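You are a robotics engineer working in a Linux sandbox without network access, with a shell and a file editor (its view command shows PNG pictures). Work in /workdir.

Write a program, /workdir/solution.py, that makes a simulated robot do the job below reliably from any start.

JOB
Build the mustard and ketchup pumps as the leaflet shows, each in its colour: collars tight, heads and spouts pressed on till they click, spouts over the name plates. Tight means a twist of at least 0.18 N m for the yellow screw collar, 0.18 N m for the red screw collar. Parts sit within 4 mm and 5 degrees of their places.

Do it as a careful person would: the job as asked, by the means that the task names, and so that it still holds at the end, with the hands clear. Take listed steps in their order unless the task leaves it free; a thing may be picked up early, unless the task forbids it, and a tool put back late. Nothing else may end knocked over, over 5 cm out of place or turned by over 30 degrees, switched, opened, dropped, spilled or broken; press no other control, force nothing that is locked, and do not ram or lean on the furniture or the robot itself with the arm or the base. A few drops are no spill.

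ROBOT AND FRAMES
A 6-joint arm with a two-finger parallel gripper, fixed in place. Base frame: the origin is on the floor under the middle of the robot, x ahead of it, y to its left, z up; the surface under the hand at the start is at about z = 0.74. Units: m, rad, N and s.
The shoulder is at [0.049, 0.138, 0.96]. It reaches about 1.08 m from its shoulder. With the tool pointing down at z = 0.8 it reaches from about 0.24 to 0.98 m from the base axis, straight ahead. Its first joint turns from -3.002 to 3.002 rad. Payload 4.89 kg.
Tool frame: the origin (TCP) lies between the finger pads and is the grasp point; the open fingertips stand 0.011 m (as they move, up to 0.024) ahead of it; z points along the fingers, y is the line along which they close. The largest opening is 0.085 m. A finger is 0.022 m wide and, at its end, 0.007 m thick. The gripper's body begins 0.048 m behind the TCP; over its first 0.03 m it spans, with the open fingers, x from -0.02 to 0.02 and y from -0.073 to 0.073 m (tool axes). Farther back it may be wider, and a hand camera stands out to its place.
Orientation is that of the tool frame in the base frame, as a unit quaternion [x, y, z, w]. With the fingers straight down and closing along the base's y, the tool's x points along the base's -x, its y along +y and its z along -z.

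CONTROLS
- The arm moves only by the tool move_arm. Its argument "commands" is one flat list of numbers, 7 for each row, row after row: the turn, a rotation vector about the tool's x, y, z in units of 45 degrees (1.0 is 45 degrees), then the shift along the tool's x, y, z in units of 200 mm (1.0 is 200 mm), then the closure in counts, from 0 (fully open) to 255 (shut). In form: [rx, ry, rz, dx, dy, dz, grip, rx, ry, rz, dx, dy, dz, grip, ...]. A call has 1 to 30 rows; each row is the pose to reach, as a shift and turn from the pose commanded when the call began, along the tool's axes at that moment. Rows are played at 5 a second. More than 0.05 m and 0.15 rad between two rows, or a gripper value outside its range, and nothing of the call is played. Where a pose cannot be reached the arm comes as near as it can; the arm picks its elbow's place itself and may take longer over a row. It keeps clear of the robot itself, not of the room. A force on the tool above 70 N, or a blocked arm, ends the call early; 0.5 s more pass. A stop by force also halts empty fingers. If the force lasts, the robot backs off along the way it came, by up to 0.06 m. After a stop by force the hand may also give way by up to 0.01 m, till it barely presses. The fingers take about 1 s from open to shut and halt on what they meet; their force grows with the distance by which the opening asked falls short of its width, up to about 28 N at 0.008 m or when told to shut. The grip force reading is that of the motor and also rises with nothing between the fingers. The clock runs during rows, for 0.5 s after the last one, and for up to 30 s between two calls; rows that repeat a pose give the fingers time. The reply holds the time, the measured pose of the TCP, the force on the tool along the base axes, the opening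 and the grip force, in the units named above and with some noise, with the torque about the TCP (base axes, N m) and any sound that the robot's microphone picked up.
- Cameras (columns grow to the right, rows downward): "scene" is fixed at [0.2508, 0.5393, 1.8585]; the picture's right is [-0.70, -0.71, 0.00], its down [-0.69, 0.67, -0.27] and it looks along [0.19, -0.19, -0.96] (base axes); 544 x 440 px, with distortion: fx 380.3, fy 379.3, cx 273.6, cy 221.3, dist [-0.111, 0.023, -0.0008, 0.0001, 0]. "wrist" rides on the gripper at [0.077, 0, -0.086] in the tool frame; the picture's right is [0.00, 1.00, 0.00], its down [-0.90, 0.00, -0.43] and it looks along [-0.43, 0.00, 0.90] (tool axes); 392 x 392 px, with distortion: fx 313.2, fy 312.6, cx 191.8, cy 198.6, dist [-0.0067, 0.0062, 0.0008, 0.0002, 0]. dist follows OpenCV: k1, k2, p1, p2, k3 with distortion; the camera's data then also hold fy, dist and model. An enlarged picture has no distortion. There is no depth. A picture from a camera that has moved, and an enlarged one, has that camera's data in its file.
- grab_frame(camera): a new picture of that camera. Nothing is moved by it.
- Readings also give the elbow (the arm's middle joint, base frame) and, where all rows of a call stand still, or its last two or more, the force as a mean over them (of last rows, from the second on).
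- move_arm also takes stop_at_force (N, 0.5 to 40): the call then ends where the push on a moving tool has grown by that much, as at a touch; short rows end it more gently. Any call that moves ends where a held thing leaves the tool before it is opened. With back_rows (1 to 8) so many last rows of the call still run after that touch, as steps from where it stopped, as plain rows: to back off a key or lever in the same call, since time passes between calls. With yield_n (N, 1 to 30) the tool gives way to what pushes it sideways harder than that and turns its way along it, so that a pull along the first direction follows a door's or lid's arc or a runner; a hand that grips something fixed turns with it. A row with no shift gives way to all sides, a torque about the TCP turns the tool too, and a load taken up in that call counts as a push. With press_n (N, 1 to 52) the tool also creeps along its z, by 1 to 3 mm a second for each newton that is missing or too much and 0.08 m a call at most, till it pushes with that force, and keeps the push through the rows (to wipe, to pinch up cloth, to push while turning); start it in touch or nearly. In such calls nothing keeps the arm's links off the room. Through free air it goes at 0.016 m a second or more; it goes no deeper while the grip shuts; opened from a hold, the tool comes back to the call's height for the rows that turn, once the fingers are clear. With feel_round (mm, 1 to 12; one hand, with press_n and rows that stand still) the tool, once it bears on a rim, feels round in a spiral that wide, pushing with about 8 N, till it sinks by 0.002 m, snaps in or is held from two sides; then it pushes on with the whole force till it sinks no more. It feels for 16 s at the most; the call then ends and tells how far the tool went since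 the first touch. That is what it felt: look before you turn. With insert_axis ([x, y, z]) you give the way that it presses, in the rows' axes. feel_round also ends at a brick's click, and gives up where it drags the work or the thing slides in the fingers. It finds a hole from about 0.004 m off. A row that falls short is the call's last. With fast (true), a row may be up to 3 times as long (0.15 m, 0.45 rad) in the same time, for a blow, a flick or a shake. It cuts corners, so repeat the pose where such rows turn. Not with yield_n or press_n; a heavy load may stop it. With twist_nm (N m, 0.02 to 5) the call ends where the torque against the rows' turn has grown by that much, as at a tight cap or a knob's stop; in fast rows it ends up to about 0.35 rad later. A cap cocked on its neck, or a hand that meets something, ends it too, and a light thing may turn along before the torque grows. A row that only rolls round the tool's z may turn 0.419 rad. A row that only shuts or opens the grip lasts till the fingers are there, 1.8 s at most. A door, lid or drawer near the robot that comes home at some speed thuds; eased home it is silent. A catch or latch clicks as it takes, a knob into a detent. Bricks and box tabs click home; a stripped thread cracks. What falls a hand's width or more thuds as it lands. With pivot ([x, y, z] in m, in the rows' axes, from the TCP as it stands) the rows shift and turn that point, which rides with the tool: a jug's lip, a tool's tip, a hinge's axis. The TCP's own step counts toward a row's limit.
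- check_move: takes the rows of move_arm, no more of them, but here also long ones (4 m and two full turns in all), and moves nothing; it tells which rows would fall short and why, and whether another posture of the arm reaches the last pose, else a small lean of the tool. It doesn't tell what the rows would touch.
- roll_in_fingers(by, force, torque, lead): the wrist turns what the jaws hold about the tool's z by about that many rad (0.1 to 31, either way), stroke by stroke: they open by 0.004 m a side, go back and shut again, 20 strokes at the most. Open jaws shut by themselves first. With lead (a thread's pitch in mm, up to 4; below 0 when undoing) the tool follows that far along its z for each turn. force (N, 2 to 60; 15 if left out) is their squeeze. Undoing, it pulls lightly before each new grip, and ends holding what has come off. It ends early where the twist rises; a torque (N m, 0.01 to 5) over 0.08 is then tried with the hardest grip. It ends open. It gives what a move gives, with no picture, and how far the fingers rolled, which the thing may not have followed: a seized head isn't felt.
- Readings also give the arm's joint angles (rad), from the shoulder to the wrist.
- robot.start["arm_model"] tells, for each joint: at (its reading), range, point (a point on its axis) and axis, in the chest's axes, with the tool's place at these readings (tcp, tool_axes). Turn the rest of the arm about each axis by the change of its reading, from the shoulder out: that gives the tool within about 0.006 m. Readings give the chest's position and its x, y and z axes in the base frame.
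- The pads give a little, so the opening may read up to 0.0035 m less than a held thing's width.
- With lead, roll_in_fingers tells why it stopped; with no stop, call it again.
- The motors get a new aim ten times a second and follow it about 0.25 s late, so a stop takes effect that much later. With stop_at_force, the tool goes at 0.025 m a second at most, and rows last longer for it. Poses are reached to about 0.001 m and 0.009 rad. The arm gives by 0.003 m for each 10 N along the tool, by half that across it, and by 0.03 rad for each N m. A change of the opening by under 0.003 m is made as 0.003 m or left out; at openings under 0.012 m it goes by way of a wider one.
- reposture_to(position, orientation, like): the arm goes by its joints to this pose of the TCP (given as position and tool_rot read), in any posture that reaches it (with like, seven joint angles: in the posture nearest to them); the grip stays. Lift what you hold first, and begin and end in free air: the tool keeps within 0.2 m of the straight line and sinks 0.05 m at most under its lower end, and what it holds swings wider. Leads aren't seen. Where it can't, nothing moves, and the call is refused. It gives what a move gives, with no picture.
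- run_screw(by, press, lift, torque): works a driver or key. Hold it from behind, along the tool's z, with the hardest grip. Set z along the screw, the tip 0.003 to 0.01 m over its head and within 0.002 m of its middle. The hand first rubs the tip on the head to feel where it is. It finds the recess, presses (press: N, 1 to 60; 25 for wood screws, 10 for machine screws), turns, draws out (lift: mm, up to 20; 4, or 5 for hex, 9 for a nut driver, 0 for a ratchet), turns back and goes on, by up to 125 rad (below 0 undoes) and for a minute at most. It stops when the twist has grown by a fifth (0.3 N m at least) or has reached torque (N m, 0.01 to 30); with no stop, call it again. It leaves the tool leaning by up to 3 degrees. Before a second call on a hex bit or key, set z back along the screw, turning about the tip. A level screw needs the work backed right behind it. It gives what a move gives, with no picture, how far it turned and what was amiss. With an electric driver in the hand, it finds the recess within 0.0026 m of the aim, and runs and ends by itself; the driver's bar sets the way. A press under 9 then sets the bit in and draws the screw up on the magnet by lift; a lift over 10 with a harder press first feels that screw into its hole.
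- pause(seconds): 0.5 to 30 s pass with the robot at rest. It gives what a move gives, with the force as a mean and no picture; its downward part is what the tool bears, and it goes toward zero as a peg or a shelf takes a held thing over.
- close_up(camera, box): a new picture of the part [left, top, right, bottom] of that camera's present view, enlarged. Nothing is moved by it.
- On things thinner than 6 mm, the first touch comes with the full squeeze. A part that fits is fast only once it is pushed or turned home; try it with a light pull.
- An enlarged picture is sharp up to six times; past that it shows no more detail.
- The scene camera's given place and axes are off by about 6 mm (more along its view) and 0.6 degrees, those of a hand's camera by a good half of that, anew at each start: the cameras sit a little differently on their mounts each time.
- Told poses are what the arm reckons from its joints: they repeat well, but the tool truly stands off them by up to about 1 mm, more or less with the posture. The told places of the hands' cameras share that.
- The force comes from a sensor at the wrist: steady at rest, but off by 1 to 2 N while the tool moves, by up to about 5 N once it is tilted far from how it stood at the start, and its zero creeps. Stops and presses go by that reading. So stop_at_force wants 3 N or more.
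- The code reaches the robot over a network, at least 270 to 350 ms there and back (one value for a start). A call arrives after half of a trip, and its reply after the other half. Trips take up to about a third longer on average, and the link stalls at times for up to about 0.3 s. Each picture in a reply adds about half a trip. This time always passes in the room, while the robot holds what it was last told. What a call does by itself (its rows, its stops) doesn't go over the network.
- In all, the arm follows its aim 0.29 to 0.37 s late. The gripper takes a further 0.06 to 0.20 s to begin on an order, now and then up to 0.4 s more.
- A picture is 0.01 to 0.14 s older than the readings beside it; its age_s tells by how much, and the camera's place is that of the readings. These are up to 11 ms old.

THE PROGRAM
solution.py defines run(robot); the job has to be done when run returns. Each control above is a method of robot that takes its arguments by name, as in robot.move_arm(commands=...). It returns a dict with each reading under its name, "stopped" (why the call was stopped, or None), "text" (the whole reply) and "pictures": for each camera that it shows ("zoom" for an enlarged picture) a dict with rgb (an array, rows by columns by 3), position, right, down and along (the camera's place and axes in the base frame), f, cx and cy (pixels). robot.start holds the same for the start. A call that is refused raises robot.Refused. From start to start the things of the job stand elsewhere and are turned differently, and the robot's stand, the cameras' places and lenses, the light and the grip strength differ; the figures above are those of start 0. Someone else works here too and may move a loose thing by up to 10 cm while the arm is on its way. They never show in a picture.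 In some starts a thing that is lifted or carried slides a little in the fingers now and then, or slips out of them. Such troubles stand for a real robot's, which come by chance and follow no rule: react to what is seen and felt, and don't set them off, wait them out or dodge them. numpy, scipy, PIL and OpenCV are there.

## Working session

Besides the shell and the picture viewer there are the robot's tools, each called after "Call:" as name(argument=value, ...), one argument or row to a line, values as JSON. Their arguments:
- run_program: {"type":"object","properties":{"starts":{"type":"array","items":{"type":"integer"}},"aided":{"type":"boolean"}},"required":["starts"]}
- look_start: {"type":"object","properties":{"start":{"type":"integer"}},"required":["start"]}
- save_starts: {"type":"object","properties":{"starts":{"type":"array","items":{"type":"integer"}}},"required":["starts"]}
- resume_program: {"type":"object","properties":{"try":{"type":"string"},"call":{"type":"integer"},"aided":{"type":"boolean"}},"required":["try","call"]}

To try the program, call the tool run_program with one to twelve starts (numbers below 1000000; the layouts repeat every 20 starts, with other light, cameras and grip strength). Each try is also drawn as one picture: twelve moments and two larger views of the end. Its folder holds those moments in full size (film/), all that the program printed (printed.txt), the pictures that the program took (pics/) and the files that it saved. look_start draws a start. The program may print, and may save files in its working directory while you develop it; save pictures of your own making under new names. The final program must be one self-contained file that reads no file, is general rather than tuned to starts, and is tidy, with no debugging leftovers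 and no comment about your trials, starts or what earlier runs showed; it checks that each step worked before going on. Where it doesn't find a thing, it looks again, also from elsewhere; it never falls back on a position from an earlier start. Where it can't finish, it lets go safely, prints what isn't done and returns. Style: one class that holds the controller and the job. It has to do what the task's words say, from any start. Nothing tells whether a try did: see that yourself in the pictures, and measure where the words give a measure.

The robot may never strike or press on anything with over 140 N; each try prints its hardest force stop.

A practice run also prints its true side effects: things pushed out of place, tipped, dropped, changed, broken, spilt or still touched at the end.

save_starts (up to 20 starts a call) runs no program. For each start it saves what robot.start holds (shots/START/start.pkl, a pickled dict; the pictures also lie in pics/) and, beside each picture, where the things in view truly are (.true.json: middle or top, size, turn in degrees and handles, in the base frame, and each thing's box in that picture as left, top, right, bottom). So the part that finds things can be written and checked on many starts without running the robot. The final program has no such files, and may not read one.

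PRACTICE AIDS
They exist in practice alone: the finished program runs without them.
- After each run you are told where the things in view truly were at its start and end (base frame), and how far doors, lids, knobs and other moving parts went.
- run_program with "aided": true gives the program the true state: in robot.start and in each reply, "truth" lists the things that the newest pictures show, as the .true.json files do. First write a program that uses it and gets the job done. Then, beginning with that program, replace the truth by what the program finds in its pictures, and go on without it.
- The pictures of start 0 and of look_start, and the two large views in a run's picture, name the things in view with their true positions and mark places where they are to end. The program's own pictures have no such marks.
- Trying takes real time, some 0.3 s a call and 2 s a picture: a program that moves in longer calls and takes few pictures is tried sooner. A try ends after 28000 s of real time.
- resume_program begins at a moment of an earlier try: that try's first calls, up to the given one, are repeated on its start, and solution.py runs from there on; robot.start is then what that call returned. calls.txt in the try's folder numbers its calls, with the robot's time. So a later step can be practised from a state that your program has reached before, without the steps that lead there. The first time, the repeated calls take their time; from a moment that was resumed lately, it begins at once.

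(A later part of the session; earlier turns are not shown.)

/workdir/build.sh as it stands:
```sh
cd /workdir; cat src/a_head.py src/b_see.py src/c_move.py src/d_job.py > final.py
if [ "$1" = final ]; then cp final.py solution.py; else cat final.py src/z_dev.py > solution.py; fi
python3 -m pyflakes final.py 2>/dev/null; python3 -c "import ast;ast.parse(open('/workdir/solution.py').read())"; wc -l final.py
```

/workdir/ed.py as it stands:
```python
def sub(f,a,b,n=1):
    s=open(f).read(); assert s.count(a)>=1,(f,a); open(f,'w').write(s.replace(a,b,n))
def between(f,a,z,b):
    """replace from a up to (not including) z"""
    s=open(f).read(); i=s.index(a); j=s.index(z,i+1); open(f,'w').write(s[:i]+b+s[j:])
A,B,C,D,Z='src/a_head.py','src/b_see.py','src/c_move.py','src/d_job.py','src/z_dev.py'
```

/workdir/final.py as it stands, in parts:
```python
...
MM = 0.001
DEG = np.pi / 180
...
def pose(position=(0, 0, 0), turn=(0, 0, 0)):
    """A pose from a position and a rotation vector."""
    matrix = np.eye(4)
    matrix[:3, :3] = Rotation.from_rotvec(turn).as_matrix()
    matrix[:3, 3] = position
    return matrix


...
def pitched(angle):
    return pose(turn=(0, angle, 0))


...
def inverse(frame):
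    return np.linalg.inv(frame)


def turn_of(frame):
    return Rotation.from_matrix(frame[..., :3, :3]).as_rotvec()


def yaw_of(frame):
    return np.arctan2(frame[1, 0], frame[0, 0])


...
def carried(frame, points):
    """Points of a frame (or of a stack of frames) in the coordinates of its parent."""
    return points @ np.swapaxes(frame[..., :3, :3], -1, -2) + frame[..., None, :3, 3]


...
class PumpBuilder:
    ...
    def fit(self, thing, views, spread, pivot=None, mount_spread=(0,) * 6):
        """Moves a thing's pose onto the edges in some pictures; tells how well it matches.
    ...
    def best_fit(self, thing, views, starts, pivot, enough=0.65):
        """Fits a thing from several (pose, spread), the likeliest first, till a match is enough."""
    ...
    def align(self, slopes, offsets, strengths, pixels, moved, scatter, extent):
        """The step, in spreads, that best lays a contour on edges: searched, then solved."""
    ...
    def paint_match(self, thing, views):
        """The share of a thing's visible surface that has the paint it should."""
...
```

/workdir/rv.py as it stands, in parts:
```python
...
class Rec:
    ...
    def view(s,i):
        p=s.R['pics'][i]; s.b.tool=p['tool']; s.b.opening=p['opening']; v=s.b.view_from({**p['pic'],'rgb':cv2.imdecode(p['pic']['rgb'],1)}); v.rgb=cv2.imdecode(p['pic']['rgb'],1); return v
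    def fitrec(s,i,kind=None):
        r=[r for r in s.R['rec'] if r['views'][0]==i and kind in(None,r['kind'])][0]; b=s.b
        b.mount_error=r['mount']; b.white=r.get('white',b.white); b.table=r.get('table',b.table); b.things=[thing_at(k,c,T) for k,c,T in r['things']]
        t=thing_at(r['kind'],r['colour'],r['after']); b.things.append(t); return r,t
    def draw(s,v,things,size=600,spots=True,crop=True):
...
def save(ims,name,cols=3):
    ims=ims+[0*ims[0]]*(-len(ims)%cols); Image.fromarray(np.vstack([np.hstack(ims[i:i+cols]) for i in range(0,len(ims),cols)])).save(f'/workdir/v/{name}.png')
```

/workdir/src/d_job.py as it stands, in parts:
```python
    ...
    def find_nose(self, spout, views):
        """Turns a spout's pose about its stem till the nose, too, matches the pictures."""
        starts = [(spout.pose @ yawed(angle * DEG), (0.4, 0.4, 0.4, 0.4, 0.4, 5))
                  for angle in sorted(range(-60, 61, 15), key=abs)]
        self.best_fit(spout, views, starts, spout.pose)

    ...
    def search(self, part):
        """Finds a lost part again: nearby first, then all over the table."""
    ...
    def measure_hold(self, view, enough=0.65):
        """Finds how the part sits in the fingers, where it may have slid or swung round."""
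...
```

```bash
cd /workdir && for s in 63 58 67; do echo == $s; grep -nE "fit spout|NOTE|TROUBLE" runs/032_start$s/log.txt | cut -c1-200 | tail -32; done; grep -n "v28 " runs/032_start67/log.txt | cut -c1-200
```

```text
== 63
151:[412 978s 2062r]   fit spout v81 m=0.18 paint=0.36 hand d [ 16.95  -1.01 -12.11] [  2.52 -16.13  -1.46]  
152:[412 978s 2062r] TROUBLE RuntimeError: the spout is not seen in the fingers
160:[438 1057s 2238r]   fit spout v85 m=0.42 paint=0.53  d [0.09 0.49 0.  ] [-0.   -0.    0.62]  
161:[438 1057s 2238r] NOTE search_at spout [0.54 0.5  0.86] True 137.85/0.72 at [386, 516, 746] inc 90 
163:[445 1078s 2265r]   fit spout v88 m=0.54 paint=0.76  d [ 0.77 -1.08 -0.04] [-0.1  -0.53 -0.4 ]  
164:[448 1084s 2272r]   fit spout v89 m=0.73 paint=0.76  d [ 0.19  0.33 -0.04] [ 0.19 -0.16  0.32]  
165:[453 1093s 2287r]   fit spout v90 m=0.65 paint=0.77 hand d [-0.11 -0.63  1.45] [ 0.09  0.15 -0.82]  
168:[462 1106s 2316r]   fit spout v91 m=0.41 paint=0.89  d [0.22 0.28 0.04] [-0.98  0.34  0.39]  
169:[462 1106s 2316r] NOTE spout clicked False yaw vs seat/stand/plate [np.float64(-44.3), np.float64(-43.8), np.float64(-44.7)] 
170:[462 1106s 2329r] TROUBLE RuntimeError: there is no room to press the spout on
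172:[463 1122s 2353r] TROUBLE RuntimeError: there is no room to press the spout on
174:[463 1122s 2368r] TROUBLE RuntimeError: there is no room to press the spout on
176:[463 1122s 2381r] TROUBLE RuntimeError: there is no room to press the spout on
178:[463 1122s 2400r] TROUBLE RuntimeError: there is no room to press the spout on
180:[463 1122s 2413r] TROUBLE RuntimeError: there is no room to press the spout on
182:[463 1122s 2427r] TROUBLE RuntimeError: there is no room to press the spout on
184:[463 1122s 2456r] TROUBLE RuntimeError: there is no room to press the spout on
186:[463 1122s 2474r] TROUBLE RuntimeError: there is no room to press the spout on
188:[463 1122s 2489r] TROUBLE RuntimeError: there is no room to press the spout on
190:[463 1122s 2515r] TROUBLE RuntimeError: there is no room to press the spout on
192:[463 1122s 2551r] TROUBLE RuntimeError: there is no room to press the spout on
195:[471 1165s 2589r]   fit spout v92 m=0.61 paint=0.57  d [ 0.5   0.58 -0.02] [ 0.26 -0.12  1.08]  
196:[474 1170s 2594r]   fit spout v93 m=0.69 paint=0.74  d [-0.28 -0.07 -0.01] [ 0.29 -0.12 -0.79]  
197:[482 1190s 2618r]   fit spout v94 m=0.51 paint=0.79 hand d [0.63 0.64 0.65] [ 0.2  -0.82  0.38]  
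198:[482 1190s 2619r]   fit spout v94 m=0.63 paint=0.84 hand d [0.03 0.83 1.88] [ 0.4  -0.86  1.06]  
202:[491 1203s 2642r]   fit spout v95 m=0.57 paint=0.81 hand d [0.65 0.85 0.74] [ 0.02 -0.75  0.49]  
205:[499 1215s 2670r]   fit spout v96 m=0.79 paint=0.75  d [-0.26 -0.01  0.79] [-0.42 -0.38 -2.95]  
206:[499 1215s 2670r] NOTE spout clicked False yaw vs seat/stand/plate [np.float64(-3.1), np.float64(-2.6), np.float64(-3.5)] 
208:[504 1228s 2689r]   fit spout v97 m=0.80 paint=0.71  d [ 0.46 -0.48 -0.02] [-0.34 -0.06 -0.02]  
209:[507 1234s 2694r]   fit spout v98 m=0.51 paint=0.73  d [-0.05  0.16  0.01] [-0.02 -0.12 -0.11]  
211:[515 1245s 2721r]   fit spout v99 m=0.76 paint=0.83  d [-0.88  0.13  2.77] [-0.19 -0.55  0.85]  
212:[515 1245s 2721r] NOTE spout clicked True yaw vs seat/stand/plate [np.float64(0.7), np.float64(1.2), np.float64(0.2)] 
== 58
141:[387 957s 2161r] TROUBLE RuntimeError: the head was lost: it slipped out of the fingers
146:[408 1011s 2241r] NOTE search_at head [ 0.64 -0.09  0.84] True 0.48/0.00 at [620, -120, 753] inc 0 
158:[437 1071s 2337r]   fit spout v88 m=0.65 paint=0.70  d [-0.25  0.1   0.  ] [ 0.31 -0.14  0.84]  
159:[440 1076s 2343r]   fit spout v89 m=0.76 paint=0.76  d [-0.07 -0.26  0.01] [-0.28  0.02  0.16]  
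160:[445 1086s 2356r]   fit spout v90 m=0.74 paint=0.74 hand d [-0.34  0.33 -0.07] [-0.16 -0.72  0.44]  
164:[454 1100s 2382r]   fit spout v91 m=0.77 paint=0.78  d [-0.14 -0.19  0.58] [ 0.34 -0.78 -0.72]  
165:[454 1100s 2382r] NOTE spout clicked False yaw vs seat/stand/plate [np.float64(-0.7), np.float64(-0.2), np.float64(-1.1)] 
167:[459 1112s 2405r]   fit spout v92 m=0.68 paint=0.73  d [ 0.46  0.16 -0.03] [ 0.2  -0.17 -0.54]  
168:[462 1118s 2411r]   fit spout v93 m=0.70 paint=0.70  d [ 0.04 -0.22 -0.01] [0.06 0.06 0.34]  
170:[470 1129s 2426r]   fit spout v94 m=0.78 paint=0.78  d [-0.13 -0.32 -0.2 ] [0.05 0.15 0.41]  
171:[470 1129s 2427r] NOTE spout clicked True yaw vs seat/stand/plate [np.float64(0.6), np.float64(1.1), np.float64(0.1)] 
174:[477 1148s 2459r]   fit spout v95 m=0.56 paint=0.71  d [ 0.1   0.49 -0.  ] [ 0.16 -0.28 -0.22]  
175:[480 1154s 2464r]   fit spout v96 m=0.63 paint=0.78  d [ 0.5  -0.24  0.02] [-0.13 -0.05 -0.39]  
176:[485 1163s 2477r]   fit spout v97 m=0.32 paint=0.42 hand d [-0.09  0.14 -0.41] [0.07 0.71 0.66]  
177:[485 1163s 2479r]   fit spout v97 m=0.29 paint=0.36 hand d [-4.24  0.59 -0.68] [-0.31 -3.52 -0.58]  
178:[485 1163s 2480r]   fit spout v97 m=0.40 paint=0.28 hand d [-6.96  0.26 -4.36] [ -1.03 -14.18   1.05]  
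179:[485 1163s 2480r] TROUBLE RuntimeError: the spout is not seen in the fingers
187:[512 1244s 2660r]   fit spout v101 m=0.46 paint=0.74  d [ 0.19 -0.14  0.  ] [-0.    0.   -0.23]  
188:[512 1244s 2660r] NOTE search_at spout [ 0.58 -0.22  0.78] True 154.72/0.77 at [586, -231, 746] inc 90 
190:[519 1267s 2687r]   fit spout v104 m=0.65 paint=0.74  d [-0.58 -0.01 -0.05] [0.05 0.75 0.35]  
191:[522 1272s 2693r]   fit spout v105 m=0.76 paint=0.71  d [-0.16 -0.25 -0.04] [0.16 0.21 0.05]  
192:[528 1284s 2712r]   fit spout v106 m=0.62 paint=0.81 hand d [-0.72  0.61 -0.06] [-0.14 -0.49  1.18]  
196:[535 1296s 2736r]   fit spout v107 m=0.45 paint=0.89  d [-0.06 -0.07 -0.59] [ 0.24 -0.67 -0.9 ]  
197:[535 1296s 2737r] NOTE spout clicked False yaw vs seat/stand/plate [np.float64(29.1), np.float64(30.0), np.float64(28.2)] 
199:[540 1312s 2760r]   fit spout v108 m=0.48 paint=0.85  d [ 0.63  0.02 -0.  ] [ 0.3  -0.15 -2.46]  
200:[543 1318s 2766r]   fit spout v109 m=0.53 paint=0.91  d [-0.11  0.55  0.  ] [ 0.12 -0.43  0.21]  
202:[551 1330s 2800r]   fit spout v110 m=0.61 paint=0.74  d [ 0.28 -0.22  1.38] [0.33 0.24 3.75]  
203:[551 1330s 2801r] NOTE spout clicked True yaw vs seat/stand/plate [np.float64(3.9), np.float64(4.8), np.float64(3.0)] 
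206:[556 1341s 2816r]   fit spout v111 m=0.62 paint=0.85  d [ 0.07 -0.38  0.01] [-0.04 -0.1  -0.05]  
207:[559 1347s 2821r]   fit spout v112 m=0.59 paint=0.91  d [-0.18  0.2   0.01] [-0.05 -0.17  0.06]  
210:[567 1359s 2852r]   fit spout v113 m=0.67 paint=0.79  d [ 0.1  -0.04  0.5 ] [ 0.24 -0.01 -0.14]  
211:[567 1359s 2852r] NOTE spout clicked True yaw vs seat/stand/plate [np.float64(-0.3), np.float64(0.6), np.float64(-1.2)] 
== 67
271:[724 1460s 2939r]   fit spout v130 m=0.34 paint=0.53  d [-0.59 -0.08  0.02] [ 0.18 -0.3   0.92]  
272:[733 1473s 2973r]   fit spout v131 m=0.49 paint=0.51  d [-0.24  0.01  1.44] [ 0.45 -0.56  2.89]  
273:[733 1473s 2973r] NOTE spout clicked False yaw vs seat/stand/plate [np.float64(3.1), np.float64(3.3), np.float64(2.8)] 
276:[738 1484s 2992r]   fit spout v132 m=0.49 paint=0.50  d [-0.02  0.09 -0.01] [ 0.05 -0.06  0.56]  
277:[741 1489s 3000r]   fit spout v133 m=0.33 paint=0.53  d [-0.52 -0.17  0.02] [ 0.4  -0.18  1.4 ]  
278:[750 1501s 3031r]   fit spout v134 m=0.50 paint=0.52  d [-0.17 -0.04  1.35] [ 0.52 -0.42  2.75]  
279:[750 1501s 3031r] NOTE spout clicked False yaw vs seat/stand/plate [np.float64(2.7), np.float64(3.0), np.float64(2.4)] 
282:[755 1512s 3051r]   fit spout v135 m=0.46 paint=0.52  d [-0.22  0.17 -0.01] [-0.01 -0.14 -0.42]  
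283:[758 1518s 3056r]   fit spout v136 m=0.33 paint=0.56  d [-0.69 -0.23  0.02] [ 0.41 -0.28  1.31]  
285:[768 1531s 3092r]   fit spout v137 m=0.50 paint=0.52  d [-0.07  0.24  0.8 ] [-0.09 -0.19  2.43]  
286:[768 1531s 3092r] NOTE spout clicked False yaw vs seat/stand/plate [np.float64(2.4), np.float64(2.6), np.float64(2.1)] 
289:[773 1543s 3113r]   fit spout v138 m=0.46 paint=0.53  d [ 0.11 -0.04 -0.01] [-0.28 -0.19 -0.47]  
290:[776 1548s 3120r]   fit spout v139 m=0.35 paint=0.55  d [-0.65 -0.21  0.01] [ 0.26 -0.31  1.15]  
291:[786 1562s 3151r]   fit spout v140 m=0.49 paint=0.56  d [-0.06 -0.05  1.11] [ 0.55 -0.09  2.88]  
292:[786 1562s 3151r] NOTE spout clicked False yaw vs seat/stand/plate [np.float64(2.7), np.float64(3.0), np.float64(2.4)] 
295:[791 1573s 3172r]   fit spout v141 m=0.45 paint=0.55  d [-0.33  0.07 -0.03] [-0.05 -0.05  0.89]  
296:[794 1579s 3179r]   fit spout v142 m=0.29 paint=0.58  d [-0.9  -0.34  0.02] [ 0.31 -0.45  1.19]  
297:[794 1579s 3179r] TROUBLE RuntimeError: the spout is not where it was expected
301:[816 1649s 3341r] NOTE search_at spout [0.81 0.11 0.86] True 135.43/0.71 at [812, 102, 868] inc 3 
303:[822 1670s 3367r]   fit spout v149 m=0.72 paint=0.75  d [ 0.17 -0.58 -0.01] [-0.17 -0.08  0.  ]  
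304:[825 1675s 3372r]   fit spout v150 m=0.78 paint=0.83  d [ 0.04 -0.17  0.  ] [ 0.12  0.12 -0.17]  
306:[833 1687s 3393r]   fit spout v151 m=0.70 paint=0.74  d [-0.49  0.08  0.5 ] [ 0.15 -0.41  0.16]  
307:[833 1687s 3393r] NOTE spout clicked True yaw vs seat/stand/plate [np.float64(0.5), np.float64(0.7), np.float64(0.2)] 
310:[840 1701s 3410r]   fit spout v152 m=0.63 paint=0.70  d [ 0.21  0.19 -0.01] [ 0.1  -0.28  0.03]  
311:[843 1707s 3415r]   fit spout v153 m=0.79 paint=0.77  d [-0.26  0.17  0.01] [ 0.36 -0.09 -0.67]  
312:[848 1716s 3429r]   fit spout v154 m=0.63 paint=0.80 hand d [-0.1  -0.55  0.27] [ 0.35 -0.53  0.29]  
316:[857 1730s 3452r]   fit spout v155 m=0.63 paint=0.74  d [-0.32 -0.24  0.74] [ 0.94 -0.68 -0.82]  
317:[857 1730s 3452r] NOTE spout clicked False yaw vs seat/stand/plate [np.float64(-0.4), np.float64(0.2), np.float64(-1.0)] 
319:[862 1742s 3471r]   fit spout v156 m=0.45 paint=0.75  d [ 0.39  0.33 -0.03] [ 0.23 -0.16  0.27]  
320:[865 1747s 3478r]   fit spout v157 m=0.53 paint=0.71  d [-0.08  0.22 -0.  ] [ 0.31 -0.02 -0.86]  
322:[873 1759s 3510r]   fit spout v158 m=0.70 paint=0.76  d [-0.07  0.21 -0.5 ] [ 0.01  0.24 -0.31]  
323:[873 1759s 3510r] NOTE spout clicked True yaw vs seat/stand/plate [np.float64(-0.5), np.float64(0.1), np.float64(-1.1)] 
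37:[108 238s 787r]   fit well v28 m=0.53 paint=0.91 hand d [ 2.23 -0.2   3.45] [-0.1   2.17 -0.43]  
38:[108 238s 788r]   fit stand v28 m=0.92 paint=0.64  d [0.27 0.05 0.  ] [ 0.03 -0.04 -0.03]  
```

```bash
cd /workdir && nproc && cat > t55.py <<'E'
from rv import *
import re,time
run=sys.argv[1]
R=Rec(run); b=R.b
log=open(f'runs/{run}/log.txt').read().split('\n')
centre=None; seen=set(); ims=[]
for l in log:
    m=re.search(r'hold cost \S+ centre \[(.*?)\]',l)
    if m: centre=np.array(m.group(1).split(),float)*MM
    m=re.search(r'fit (\w+) v(\d+) m=(\S+) paint=\S+ hand',l)
    if m and m.group(2) not in seen:
        seen.add(m.group(2)); kind,i=m.group(1),int(m.group(2))
        r,t=R.fitrec(i,kind); v=R.view(i); t.pose=r['before']; b.held=t
        b.hold=SimpleNamespace(as_taken=inverse(r['before'])@b.tool,centre=centre,tool=inverse(r['before'])@b.tool)
        t0=time.time(); ms=[]
        of=b.fit
        def f(*a):
            x=of(*a); ms.append(round(float(x),2)); return x
        b.fit=f
        try: b.measure_hold(v); ok=True
        except RuntimeError: ok=False
        del b.fit
        pv=pose(carried(r['before'],centre[None])[0],turn_of(b.tool))
        D=inverse(pv)@t.pose@inverse(r['before'])@pv
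        big=np.abs(D[:3,3]).max()>2.5*MM or np.abs(turn_of(D)).max()>3*DEG
        if big or len(ms)>1: print(run,kind,i,ok,ms,D[:3,3]*1000,turn_of(D)/DEG,f'{time.time()-t0:.0f}s','BIG' if big else '')
        if big or not ok: ims.append(R.draw(v,[t],400,spots=False))
        b.held=None
if ims: save(ims,'h'+run,4)
E
for s in 58 59 60 61 62 63 64 65 66 67 68 69; do echo 032_start$s; done | OMP_NUM_THREADS=1 xargs -P 4 -n 1 python3 t55.py 2>&1 | cut -c1-200
```

```text
2
032_start60 well 24 True [0.58, 0.74] [-0.93 -0.08  4.9 ] [-0.06 -0.09  0.26] 3s BIG
032_start60 plunger 60 True [0.64, 0.65, 0.65, 0.25, 0.3, 0.28, 0.3, 0.29, 0.41] [-0.54  0.77 -0.36] [-0.15 -0.38 -0.  ] 15s 
032_start60 spout 82 True [0.65, 0.68, 0.72] [-0.44  0.17  0.55] [-1.   -0.54 -1.15] 3s 
032_start60 spout 89 True [0.57, 0.65, 0.37, 0.64, 0.4, 0.4, 0.43, 0.28, 0.27] [-0.62  0.05 -0.2 ] [ 0.18  3.28 -0.66] 12s BIG
032_start61 plunger 48 True [0.64, 0.63, 0.63, 0.29, 0.28, 0.28, 0.4, 0.35, 0.43] [ 0.53 -0.46 -0.1 ] [ 0.07 -0.52  0.  ] 13s 
032_start61 plunger 52 True [0.6, 0.61, 0.61, 0.3, 0.28, 0.25, 0.41, 0.24, 0.44] [ 0.67 -0.01  0.46] [ 0.07 -0.45 -0.  ] 15s 
032_start61 spout 74 True [0.56, 0.61, 0.62, 0.44, 0.46, 0.33, 0.35, 0.32, 0.2] [-1.84  1.25  0.07] [-0.48 -1.09 -0.01] 14s 
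032_start61 spout 81 True [0.48, 0.57, 0.4, 0.41, 0.48, 0.4, 0.3, 0.32, 0.37] [-2.58  1.12  0.73] [ 0.23 -1.14  0.24] 12s BIG
032_start62 plunger 71 True [0.63, 0.63, 0.64, 0.28, 0.33, 0.34, 0.44, 0.3, 0.37] [0.31 0.3  0.22] [-0.14 -0.31 -0.  ] 10s 
032_start58 well 24 True [0.62, 0.73] [-2.43 -0.16 -0.3 ] [-0.01 -0.03 -0.12] 3s 
032_start58 well 36 True [0.73] [ 0.36 -0.32  3.01] [ 0.01  0.28 -0.11] 1s BIG
032_start58 plate 44 True [0.64, 0.65, 0.65, 0.63, 0.65, 0.3, 0.34, 0.32, 0.26] [-2.6  -0.26  0.  ] [-0.01 -0.26  0.07] 18s BIG
032_start58 plunger 60 True [0.62, 0.61, 0.61, 0.32, 0.32, 0.24, 0.33, 0.35, 0.34] [-0.49 -0.3  -0.29] [-0.02 -0.47  0.  ] 16s 
032_start58 spout 97 True [0.31, 0.32, 0.38, 0.28, 0.65, 0.31, 0.57, 0.3, 0.53] [ 4.73 -0.31  3.93] [ -0.78 -25.58  -3.24] 13s BIG
032_start58 spout 106 True [0.61, 0.67, 0.67, 0.4, 0.44, 0.3, 0.36, 0.41, 0.32] [-0.67  0.69 -0.67] [-0.22 -2.82  0.98] 10s 
032_start59 plate 33 True [0.47, 0.71] [-2.36 -0.27  7.1 ] [0.04 0.24 0.09] 4s BIG
032_start59 plunger 49 True [0.64, 0.64, 0.49, 0.3, 0.27, 0.35, 0.39, 0.29, 0.54] [ 0.22 -0.13  0.04] [-0.03 -0.27  0.02] 15s 
032_start59 plunger 53 True [0.59, 0.59, 0.59, 0.27, 0.31, 0.25, 0.45, 0.3, 0.48] [0.48 0.19 0.43] [ 0.04 -0.13 -0.  ] 15s 
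032_start59 collar 62 True [0.64, 0.64, 0.65, 0.62, 0.36, 0.36, 0.33, 0.24, 0.3] [-0.31  0.59 -0.3 ] [-0.01 -0.17  0.  ] 16s 
032_start59 spout 82 True [0.6, 0.66, 0.37, 0.61, 0.41, 0.3, 0.44, 0.33, 0.36] [-0.7   0.54  0.75] [-0.03  1.59 -0.29] 10s 
032_start65 spout 104 True [0.54, 0.57, 0.39, 0.49, 0.45, 0.4, 0.36, 0.27, 0.36] [ 0.29 -0.37  0.73] [-0.37 -0.79 -1.21] 11s 
032_start65 spout 111 True [0.62, 0.66, 0.51, 0.63, 0.45, 0.41, 0.47, 0.27, 0.38] [ 0.65 -0.12  0.34] [-0.42 -1.07 -0.61] 12s 
032_start66 plunger 48 True [0.59, 0.6, 0.59, 0.28, 0.33, 0.31, 0.31, 0.38, 0.48] [-0.18  0.43 -0.13] [-0.22 -0.38 -0.  ] 15s 
032_start66 plunger 52 True [0.62, 0.65, 0.62, 0.34, 0.3, 0.28, 0.39, 0.35, 0.48] [-1.    0.75  1.  ] [0.14 0.2  0.  ] 11s 
032_start63 plunger 48 True [0.62, 0.63, 0.62, 0.35, 0.28, 0.31, 0.3, 0.34, 0.48] [-0.73 -0.56 -0.41] [ 0.02 -0.65  0.  ] 11s 
032_start63 plunger 52 True [0.57, 0.56, 0.57, 0.28, 0.3, 0.29, 0.35, 0.31, 0.37] [ 0.49 -0.68  0.2 ] [ 0.14 -0.05  0.  ] 14s 
032_start63 collar 56 True [0.65, 0.65, 0.66, 0.64, 0.36, 0.36, 0.33, 0.28, 0.35] [ 0.34 -0.66 -0.37] [0.02 0.31 0.  ] 13s 
032_start63 spout 81 True [0.13, 0.27, 0.21, 0.28, 0.21, 0.32, 0.27, 0.46, 0.26] [3.12 1.18 2.47] [-0.4  51.9  -0.34] 11s BIG
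032_start63 spout 90 True [0.64, 0.77] [-0.86 -0.81  2.55] [ 0.13  0.43 -0.51] 2s BIG
032_start63 spout 94 True [0.51, 0.61, 0.38, 0.55, 0.41, 0.36, 0.39, 0.35, 0.33] [-0.07  0.81  2.05] [ 0.41 -0.86  1.04] 8s 
032_start63 spout 95 True [0.56, 0.64, 0.36, 0.59, 0.41, 0.32, 0.39, 0.33, 0.33] [0.23 0.99 1.71] [ 0.16 -0.82  1.13] 11s 
032_start64 plate 52 True [0.58, 0.6, 0.61, 0.59, 0.59, 0.57, 0.32, 0.27, 0.28] [-1.99  1.16 -0.51] [-0.57  0.55 -0.55] 15s 
032_start64 barrel 68 True [0.64, 0.66, 0.65, 0.65, 0.65, 0.23, 0.28, 0.23, 0.3] [-0.22 -0.9  -0.29] [ 0.03 -0.29  0.  ] 10s 
032_start64 plunger 72 True [0.59, 0.61, 0.61, 0.32, 0.26, 0.22, 0.34, 0.21, 0.3] [-0.17 -0.85 -0.32] [ 0.14 -0.11  0.  ] 13s 
032_start64 plunger 76 True [0.57, 0.57, 0.57, 0.34, 0.26, 0.25, 0.37, 0.27, 0.41] [-0.17 -0.34 -0.01] [-0.1   0.02 -0.  ] 15s 
032_start64 collar 80 True [0.64, 0.65, 0.65, 0.63, 0.33, 0.42, 0.28, 0.25, 0.28] [-0.67 -0.75 -0.47] [-0.06 -0.82 -0.  ] 10s 
032_start64 spout 98 True [0.57, 0.62, 0.42, 0.56, 0.13, 0.24, 0.37, 0.32, 0.41] [-0.98  0.8   0.96] [-0.22 -0.73  0.38] 10s 
032_start64 spout 105 True [0.48, 0.58, 0.41, 0.59, 0.27, 0.23, 0.38, 0.23, 0.32] [-2.    1.07  1.47] [ 0.14 -0.38  0.05] 12s 
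032_start64 spout 106 True [0.5, 0.58, 0.25, 0.34, 0.45, 0.2, 0.4, 0.24, 0.29] [-2.09  1.34  1.73] [ 0.08 -0.52  0.01] 11s 
032_start68 plate 32 True [0.21, 0.21, 0.56, 0.26, 0.19, 0.57, 0.18, 0.25, 0.18] [ 7.76 -0.87 22.92] [-1.24 24.5  -0.98] 12s BIG
032_start68 plate 41 True [0.61, 0.62, 0.63, 0.62, 0.36, 0.27, 0.25, 0.25, 0.23] [-0.11 -1.04 -0.68] [-0.24  0.34 -0.82] 15s 
032_start68 plate 44 True [0.63, 0.64, 0.65, 0.64, 0.37, 0.64, 0.45, 0.24, 0.3] [ 0.4   0.   -0.85] [-0.02  1.31 -0.33] 14s 
032_start68 plate 45 True [0.57, 0.59, 0.58, 0.57, 0.57, 0.57, 0.33, 0.29, 0.19] [-0.34 -0.03  0.11] [-0.08  5.41 -0.13] 15s BIG
032_start68 plate 46 True [0.33, 0.63, 0.63, 0.63, 0.38, 0.63, 0.19, 0.28, 0.21] [-0.23 -0.08 -0.44] [-0.02 10.04 -0.1 ] 12s BIG
032_start68 plate 73 True [0.7] [-2.99 -0.16  0.03] [-0.1   0.44 -0.12] 1s BIG
032_start68 plunger 85 True [0.57, 0.58, 0.59, 0.34, 0.29, 0.35, 0.33, 0.33, 0.43] [ 0.33 -0.81  0.22] [ 0.26 -0.19 -0.37] 9s 
032_start68 plunger 89 True [0.61, 0.62, 0.62, 0.25, 0.3, 0.23, 0.44, 0.31, 0.46] [-0.18 -0.72 -0.01] [-0.   -0.17  0.  ] 10s 
032_start68 collar 93 True [0.65, 0.67, 0.67, 0.66, 0.37, 0.32, 0.29, 0.35, 0.31] [-0.63 -1.1  -0.72] [-0.1  -0.51  0.  ] 8s 
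032_start68 head 107 True [0.63, 0.73] [-0.23 -1.42 -0.32] [-0.02 -0.17 -0.  ] 1s 
032_start68 spout 118 True [0.52, 0.53, 0.44, 0.27, 0.42, 0.29, 0.3, 0.29, 0.3] [-0.26 -0.35 -0.05] [-0.32  0.09  1.91] 9s 
032_start67 well 28 True [0.53, 0.73] [-0.08  0.75  7.06] [ 0.04 -0.31  0.14] 2s BIG
032_start67 well 29 True [0.54, 0.74] [-0.02  0.63  6.85] [ 0.07 -0.31  0.06] 2s BIG
032_start67 well 30 True [0.54, 0.75] [-0.26  0.55  6.8 ] [ 0.01 -0.34  0.05] 3s BIG
032_start67 well 31 True [0.54, 0.75] [-0.29  0.51  6.73] [-0.01 -0.39  0.08] 2s BIG
032_start67 well 32 True [0.54, 0.75] [-0.12  0.59  6.67] [ 0.03 -0.42  0.17] 3s BIG
032_start67 well 33 True [0.53, 0.74] [-0.29  0.74  6.92] [ 0.03 -0.49  0.04] 2s BIG
032_start67 well 34 True [0.54, 0.74] [-0.15  0.64  6.81] [ 0.05 -0.28  0.1 ] 3s BIG
032_start67 well 35 True [0.54, 0.74] [-0.19  0.47  6.92] [ 0.   -0.26  0.04] 3s BIG
032_start67 well 36 True [0.55, 0.75] [-0.25  0.4   6.81] [ 0.   -0.23  0.14] 2s BIG
032_start67 well 37 True [0.53, 0.74] [-0.05  0.4   7.06] [ 0.01 -0.28  0.19] 3s BIG
032_start67 well 38 True [0.55, 0.73] [-0.23  0.36  6.97] [ 0.01 -0.22  0.14] 3s BIG
032_start67 well 39 True [0.52, 0.73] [0.07 0.72 6.94] [ 0.03 -0.28  0.03] 4s BIG
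032_start67 well 40 True [0.53, 0.74] [-0.15  0.6   6.51] [ 0.02 -0.25  0.06] 3s BIG
032_start67 well 41 True [0.35, 0.76] [-0.    0.72 10.37] [0.03 0.14 0.17] 2s BIG
032_start67 well 42 True [0.3, 0.7] [ 0.21  0.67 10.61] [0.04 0.12 0.11] 2s BIG
032_start67 well 43 True [0.28, 0.73] [-0.33  0.62 12.65] [-0.03  0.73  0.1 ] 3s BIG
032_start67 well 44 True [0.28, 0.74] [-0.05  0.62 12.83] [-0.06  1.35  0.09] 3s BIG
032_start67 well 45 True [0.29, 0.73] [ 0.18  0.61 12.53] [-0.03  1.38  0.09] 3s BIG
032_start67 plunger 82 True [0.6, 0.62, 0.61, 0.23, 0.19, 0.34, 0.37, 0.34, 0.23] [-0.54  0.75 -0.2 ] [ 0.04 -0.37 -0.06] 11s 
032_start67 plunger 86 True [0.54, 0.55, 0.55, 0.31, 0.36, 0.27, 0.42, 0.3, 0.56] [0.18 0.54 0.06] [ 0.14  0.59 -0.1 ] 11s 
032_start67 collar 95 True [0.64, 0.65, 0.66, 0.62, 0.35, 0.6, 0.33, 0.26, 0.33] [0.06 0.67 0.31] [ 0.06 -0.7  -0.  ] 9s 
032_start67 spout 108 True [0.27, 0.27, 0.38, 0.31, 0.38, 0.24, 0.35, 0.2, 0.61] [6.58 0.28 4.12] [ -0.32 -51.31  -1.03] 8s BIG
032_start67 spout 118 True [0.38, 0.41, 0.28, 0.43, 0.34, 0.2, 0.28, 0.31, 0.23] [-2.58  0.58  0.08] [ 0.04 -1.94  0.39] 10s BIG
032_start67 spout 154 True [0.6, 0.63, 0.46, 0.59, 0.35, 0.23, 0.39, 0.21, 0.37] [-0.66 -0.58  1.16] [ 0.45 -0.43  0.12] 8s 
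032_start69 plate 36 True [0.63, 0.64, 0.63, 0.63, 0.63, 0.27, 0.35, 0.33, 0.33] [1.07 1.07 0.67] [ 0.02 -0.11 -0.2 ] 18s 
032_start69 barrel 40 True [0.6, 0.63, 0.63, 0.63, 0.63, 0.24, 0.39, 0.24, 0.29] [ 1.05  1.32 -0.34] [ 0.14 -0.6   0.  ] 8s 
032_start69 barrel 44 True [0.57, 0.61, 0.49, 0.61, 0.6, 0.25, 0.27, 0.16, 0.29] [-0.11  0.9  -0.23] [ 0.84  0.02 -0.29] 7s 
032_start69 plunger 48 True [0.53, 0.57, 0.57, 0.35, 0.23, 0.27, 0.32, 0.26, 0.3] [0.08 1.18 1.03] [ 0.09  0.13 -0.03] 10s 
032_start69 plunger 52 True [0.5, 0.55, 0.56, 0.27, 0.24, 0.28, 0.35, 0.27, 0.38] [-1.83  1.33  0.73] [ 0.08  0.02 -0.  ] 11s 
032_start69 collar 61 True [0.62, 0.63, 0.63, 0.62, 0.34, 0.39, 0.3, 0.34, 0.33] [-0.4   1.01 -0.04] [ 0.1  -0.63 -0.  ] 9s 
032_start69 head 70 True [0.62, 0.65, 0.65, 0.57, 0.43, 0.23, 0.36, 0.3, 0.36] [-0.32  0.88  0.67] [ 0.02  0.16 -0.01] 6s 
032_start69 spout 74 True [0.39, 0.53, 0.62, 0.51, 0.47, 0.24, 0.31, 0.25, 0.29] [-1.8  -1.09  1.93] [-1.1  -0.52 -0.43] 5s 
032_start69 spout 81 True [0.49, 0.55, 0.37, 0.53, 0.35, 0.23, 0.31, 0.32, 0.36] [-1.76 -0.97  2.26] [-0.06  0.05  0.64] 5s 
```

```bash
cd /workdir && python3 - <<'E'
from PIL import Image
import numpy as np
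a=[np.array(Image.open(f'v/h032_start{s}.png')) for s in (58,63,68)]
b=np.array(Image.open('v/h032_start67.png'))[-400:]
Image.fromarray(np.vstack(a+[b])).save('v/a.png'); print([x.shape for x in a])
E
```

```text
[(400, 1600, 3), (400, 1600, 3), (400, 1600, 3)]
```

View /workdir/v/a.png

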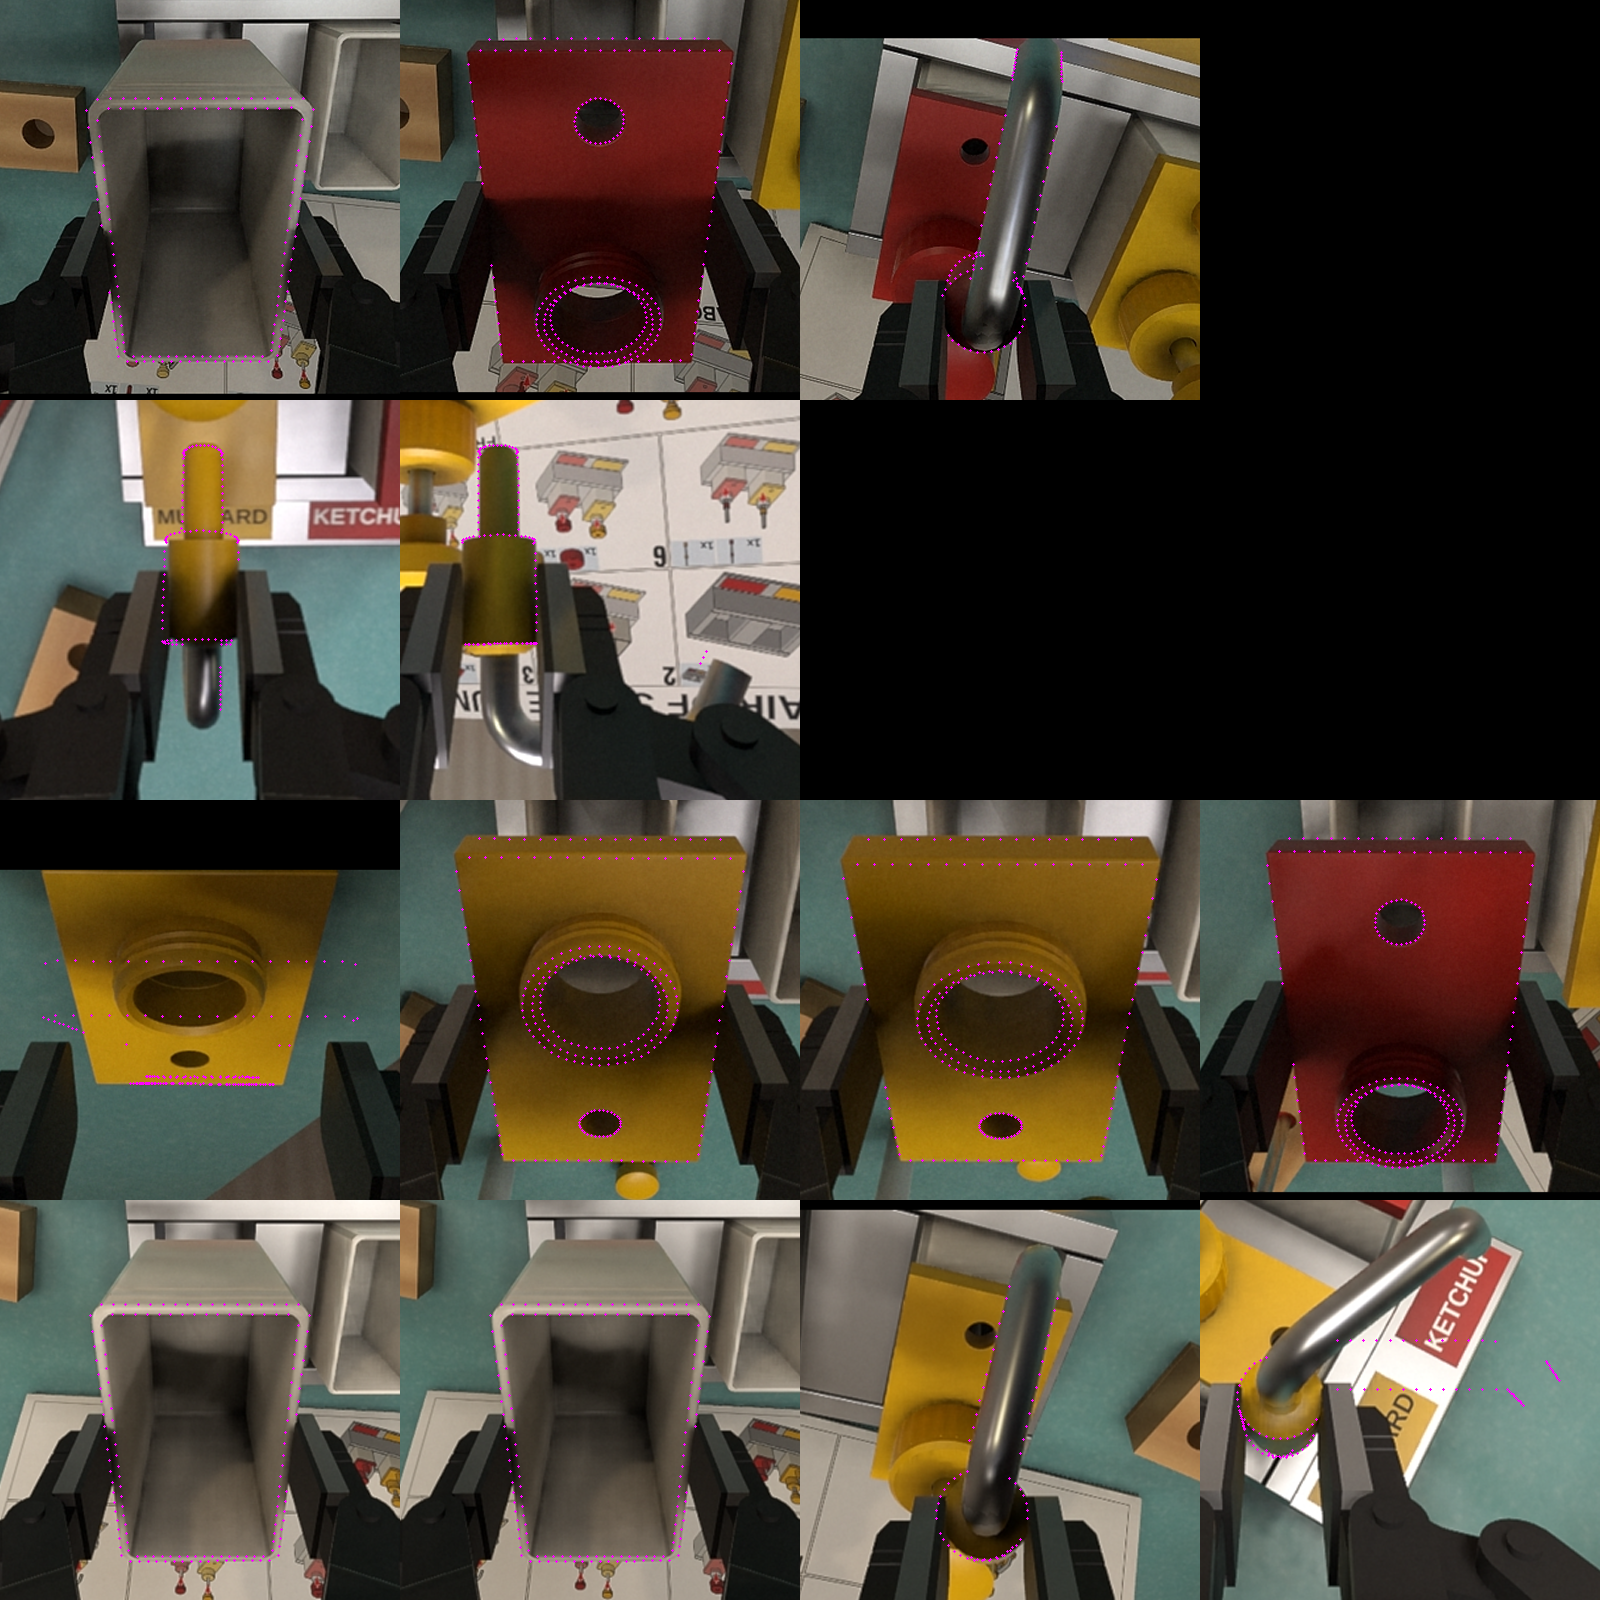

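```bash
cd /workdir && python3 - <<'E'
from ed import *
between(B,"    def best_fit(","    def align(",'''    def best_fit(self, thing, views, starts, pivot, enough=0.65):
        """Fits a thing from several (pose, spread), the likeliest first, till a match is enough.

        A pose in which much less of the thing shows than in the first counts for less.
        """
        fits, seen = [], []
        for thing.pose, spread in starts:
            match = self.fit(thing, views, spread, pivot) - 0.03 * min(len(fits), 2)
            seen.append(thing.seen + 1)
            match *= min(1, 1.3 * seen[-1] / seen[0])
            fits.append((match + 0.3 * self.paint_match(thing, views), match, thing.pose))
            if match > enough:
                break
        _, match, thing.pose = max(fits, key=lambda fit: fit[0])
        return match

''')
between(D,"        starts = [(taken, spread) for spread in","            part.pose = self.tool @ inverse(self.hold.tool)",'''        slid = [(taken, spread) for spread in
                ((1.5, 0.7, 1.5, 0.7, 2, 2), (5, 1, 5, 1, 8, 2), (8, 1, 8, 3, 16, 3))]
        match = self.best_fit(part, [view], slid, pivot, enough)
        if match < 0.45:
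            swung = [(pivot @ pitched(swing * DEG) @ inverse(pivot) @ taken, (3, 1, 3, 1, 6, 2))
                     for swing in (20, -20, 35, -35, 50, -50)]
            match = self.best_fit(part, [view], [(part.pose, (1,) * 6), *swung], pivot)
        if match < 0.33:
''')
E
sh build.sh
sed -i 's/ms.append(round(float(x),2))/ms.append((round(float(x),2),a[0].seen))/; s/if big or len(ms)>1: print/if big or len(ms)>3: print/' t55.py
for s in 58 63 67 68; do echo 032_start$s; done | OMP_NUM_THREADS=1 xargs -P 2 -n 1 python3 t55.py 2>&1 | grep -v "well" | cut -c1-260
cat > t56.py <<'E'
from rv import *
import re,time
run=sys.argv[1]
R=Rec(run); b=R.b
log=open(f'runs/{run}/log.txt').read().split('\n')
ims=[]
for k,l in enumerate(log):
    if 'NOTE spout clicked' in l:
        i=int(re.search(r'fit spout v(\d+)',log[k-1]).group(1))
        r,t=R.fitrec(i,'spout'); v=R.view(i); ms=[]
        of=b.fit
        def f(*a):
            x=of(*a); ms.append((round(float(x),2),a[0].seen)); return x
        b.fit=f
        b.find_nose(t,[v]); del b.fit
        d=yaw_of(inverse(r['after'])@t.pose)/DEG
        print(run,i,f'{d:.1f}',ms if abs(d)>1 else len(ms))
        if abs(d)>1.5 and len(ims)<4: ims.append(R.draw(v,[t],400,spots=False))
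if ims: save(ims,'n'+run,4)
E
for s in 58 59 60 61 62 63 64 65 66 67 68 69; do echo 032_start$s; done | OMP_NUM_THREADS=1 xargs -P 2 -n 1 python3 t56.py 2>&1 | cut -c1-260
```

```text
1628 final.py
032_start58 plate 44 True [(0.64, 266), (0.65, 266), (0.65, 266)] [-2.6  -0.26  0.  ] [-0.01 -0.26  0.07] 3s BIG
032_start58 spout 97 True [(0.31, 115), (0.32, 124), (0.38, 100), (0.31, 115), (0.28, 123), (0.65, 99), (0.31, 131), (0.57, 85), (0.3, 106), (0.53, 63)] [ 4.73 -0.31  3.93] [ -0.78 -25.58  -3.24] 8s BIG
032_start63 spout 81 True [(0.13, 106), (0.27, 112), (0.21, 58), (0.28, 110), (0.28, 137), (0.21, 95), (0.32, 108), (0.27, 55), (0.46, 108), (0.26, 79)] [3.12 1.18 2.47] [-0.4  51.9  -0.34] 6s BIG
032_start63 spout 90 True [(0.64, 105), (0.77, 106)] [-0.86 -0.81  2.55] [ 0.13  0.43 -0.51] 2s BIG
032_start68 plate 32 True [(0.21, 232), (0.21, 227), (0.56, 175)] [ 7.76 -0.87 22.92] [-1.24 24.5  -0.98] 2s BIG
032_start68 plate 45 True [(0.57, 271), (0.59, 271), (0.58, 266)] [-0.34 -0.03  0.11] [-0.08  5.41 -0.13] 2s BIG
032_start68 plate 46 True [(0.33, 265), (0.63, 265), (0.63, 265)] [-0.23 -0.08 -0.44] [-0.02 10.04 -0.1 ] 2s BIG
032_start68 plate 73 True [(0.7, 266)] [-2.99 -0.16  0.03] [-0.1   0.44 -0.12] 0s BIG
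032_start67 spout 108 True [(0.27, 119), (0.27, 109), (0.38, 111), (0.39, 111), (0.31, 128), (0.38, 99), (0.24, 117), (0.35, 93), (0.2, 99), (0.61, 64)] [6.58 0.28 4.12] [ -0.32 -51.31  -1.03] 8s BIG
032_start67 spout 118 True [(0.38, 101), (0.41, 107), (0.28, 137), (0.41, 108), (0.43, 69), (0.34, 129), (0.2, 107), (0.28, 133), (0.31, 93), (0.23, 141)] [-2.54  0.7   0.16] [ 0.02 -1.91  0.31] 8s BIG
032_start59 76 0.0 9
032_start59 79 -0.0 1
032_start59 83 0.0 1
032_start59 86 0.0 1
032_start60 83 0.0 1
032_start60 86 -0.0 1
032_start60 90 0.1 1
032_start60 93 -0.0 1
032_start58 91 -0.0 1
032_start58 94 0.0 1
032_start58 107 -1.0 9
032_start58 110 0.0 9
032_start58 113 -0.0 1
032_start61 75 0.0 1
032_start61 78 -0.0 1
032_start61 82 -0.1 1
032_start61 85 -0.0 1
032_start62 94 -0.0 1
032_start62 97 0.1 1
032_start62 101 -0.0 1
032_start62 112 -0.0 1
032_start64 99 0.0 1
032_start64 102 0.1 1
032_start64 107 -0.0 1
032_start64 110 -0.0 1
032_start63 91 40.9 [(0.41, 117), (0.4, 115), (0.5, 117), (0.49, 116), (0.49, 118), (0.44, 120), (0.5, 117), (0.45, 121), (0.4, 119)]
032_start63 96 -0.1 1
032_start63 99 0.0 1
032_start65 105 0.2 1
032_start65 108 -0.0 1
032_start65 112 0.1 1
032_start65 115 -0.0 1
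032_start66 75 0.0 1
032_start66 78 0.1 1
032_start66 82 -0.0 1
032_start66 85 0.0 1
032_start68 112 -0.1 1
032_start68 115 0.0 1
032_start68 119 -0.1 1
032_start68 122 0.0 1
032_start69 75 0.0 1
032_start69 78 0.1 1
032_start69 82 0.0 9
032_start69 85 0.0 1
032_start67 119 32.9 [(0.49, 122), (0.49, 122), (0.5, 122), (0.48, 118), (0.63, 122), (0.46, 117), (0.61, 121), (0.47, 93), (0.51, 104)]
032_start67 122 34.6 [(0.41, 101), (0.41, 100), (0.42, 102), (0.44, 92), (0.55, 102), (0.38, 108), (0.53, 101), (0.37, 120), (0.46, 95)]
032_start67 125 28.8 [(0.48, 101), (0.49, 101), (0.62, 102), (0.52, 94), (0.64, 101), (0.46, 105), (0.54, 101), (0.43, 119), (0.52, 94)]
032_start67 128 25.0 [(0.5, 102), (0.5, 102), (0.67, 102), (0.53, 95), (0.68, 101), (0.49, 105), (0.57, 101), (0.45, 117), (0.56, 94)]
032_start67 131 25.4 [(0.49, 102), (0.48, 101), (0.64, 101), (0.51, 95), (0.65, 101), (0.47, 103), (0.53, 102), (0.44, 116), (0.54, 93)]
032_start67 134 22.9 [(0.5, 102), (0.5, 101), (0.66, 102), (0.53, 95), (0.66, 102), (0.5, 102), (0.51, 101), (0.45, 116), (0.54, 95)]
032_start67 137 20.5 [(0.5, 102), (0.5, 102), (0.67, 101), (0.52, 96), (0.65, 102), (0.49, 106), (0.51, 100), (0.45, 118), (0.54, 93)]
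032_start67 140 17.2 [(0.62, 101), (0.48, 102), (0.67, 102), (0.51, 95), (0.64, 102), (0.47, 105), (0.47, 102), (0.42, 117), (0.53, 94)]
032_start67 151 -0.0 1
032_start67 155 -0.2 9
032_start67 158 -0.0 1
```

```bash
cd /workdir && python3 - <<'E'
from rv import *
R=Rec('032_start63'); b=R.b
r,t=R.fitrec(91,'spout'); v=R.view(91); ims=[R.draw(v,[t],500,spots=False,crop=False)]
b.find_nose(t,[v]); ims.append(R.draw(v,[t],500,spots=False,crop=False))
r,t=R.fitrec(90,'spout'); v=R.view(90); ims.append(R.draw(v,[t],500,spots=False,crop=False))
R=Rec('032_start67'); b=R.b
for i in (119,122,140):
    r,t=R.fitrec(i,'spout'); v=R.view(i); b.find_nose(t,[v]); ims.append(R.draw(v,[t],500,spots=False,crop=False))
save(ims,'a')
E
ls runs/032_start63/; grep -il spout runs/032_start63/* 2>/dev/null
```

```text
calls.txt
film
film.png
log.txt
pics
printed.txt
rec.pkl
solution.py
runs/032_start63/log.txt
runs/032_start63/printed.txt
runs/032_start63/rec.pkl
runs/032_start63/solution.py
```

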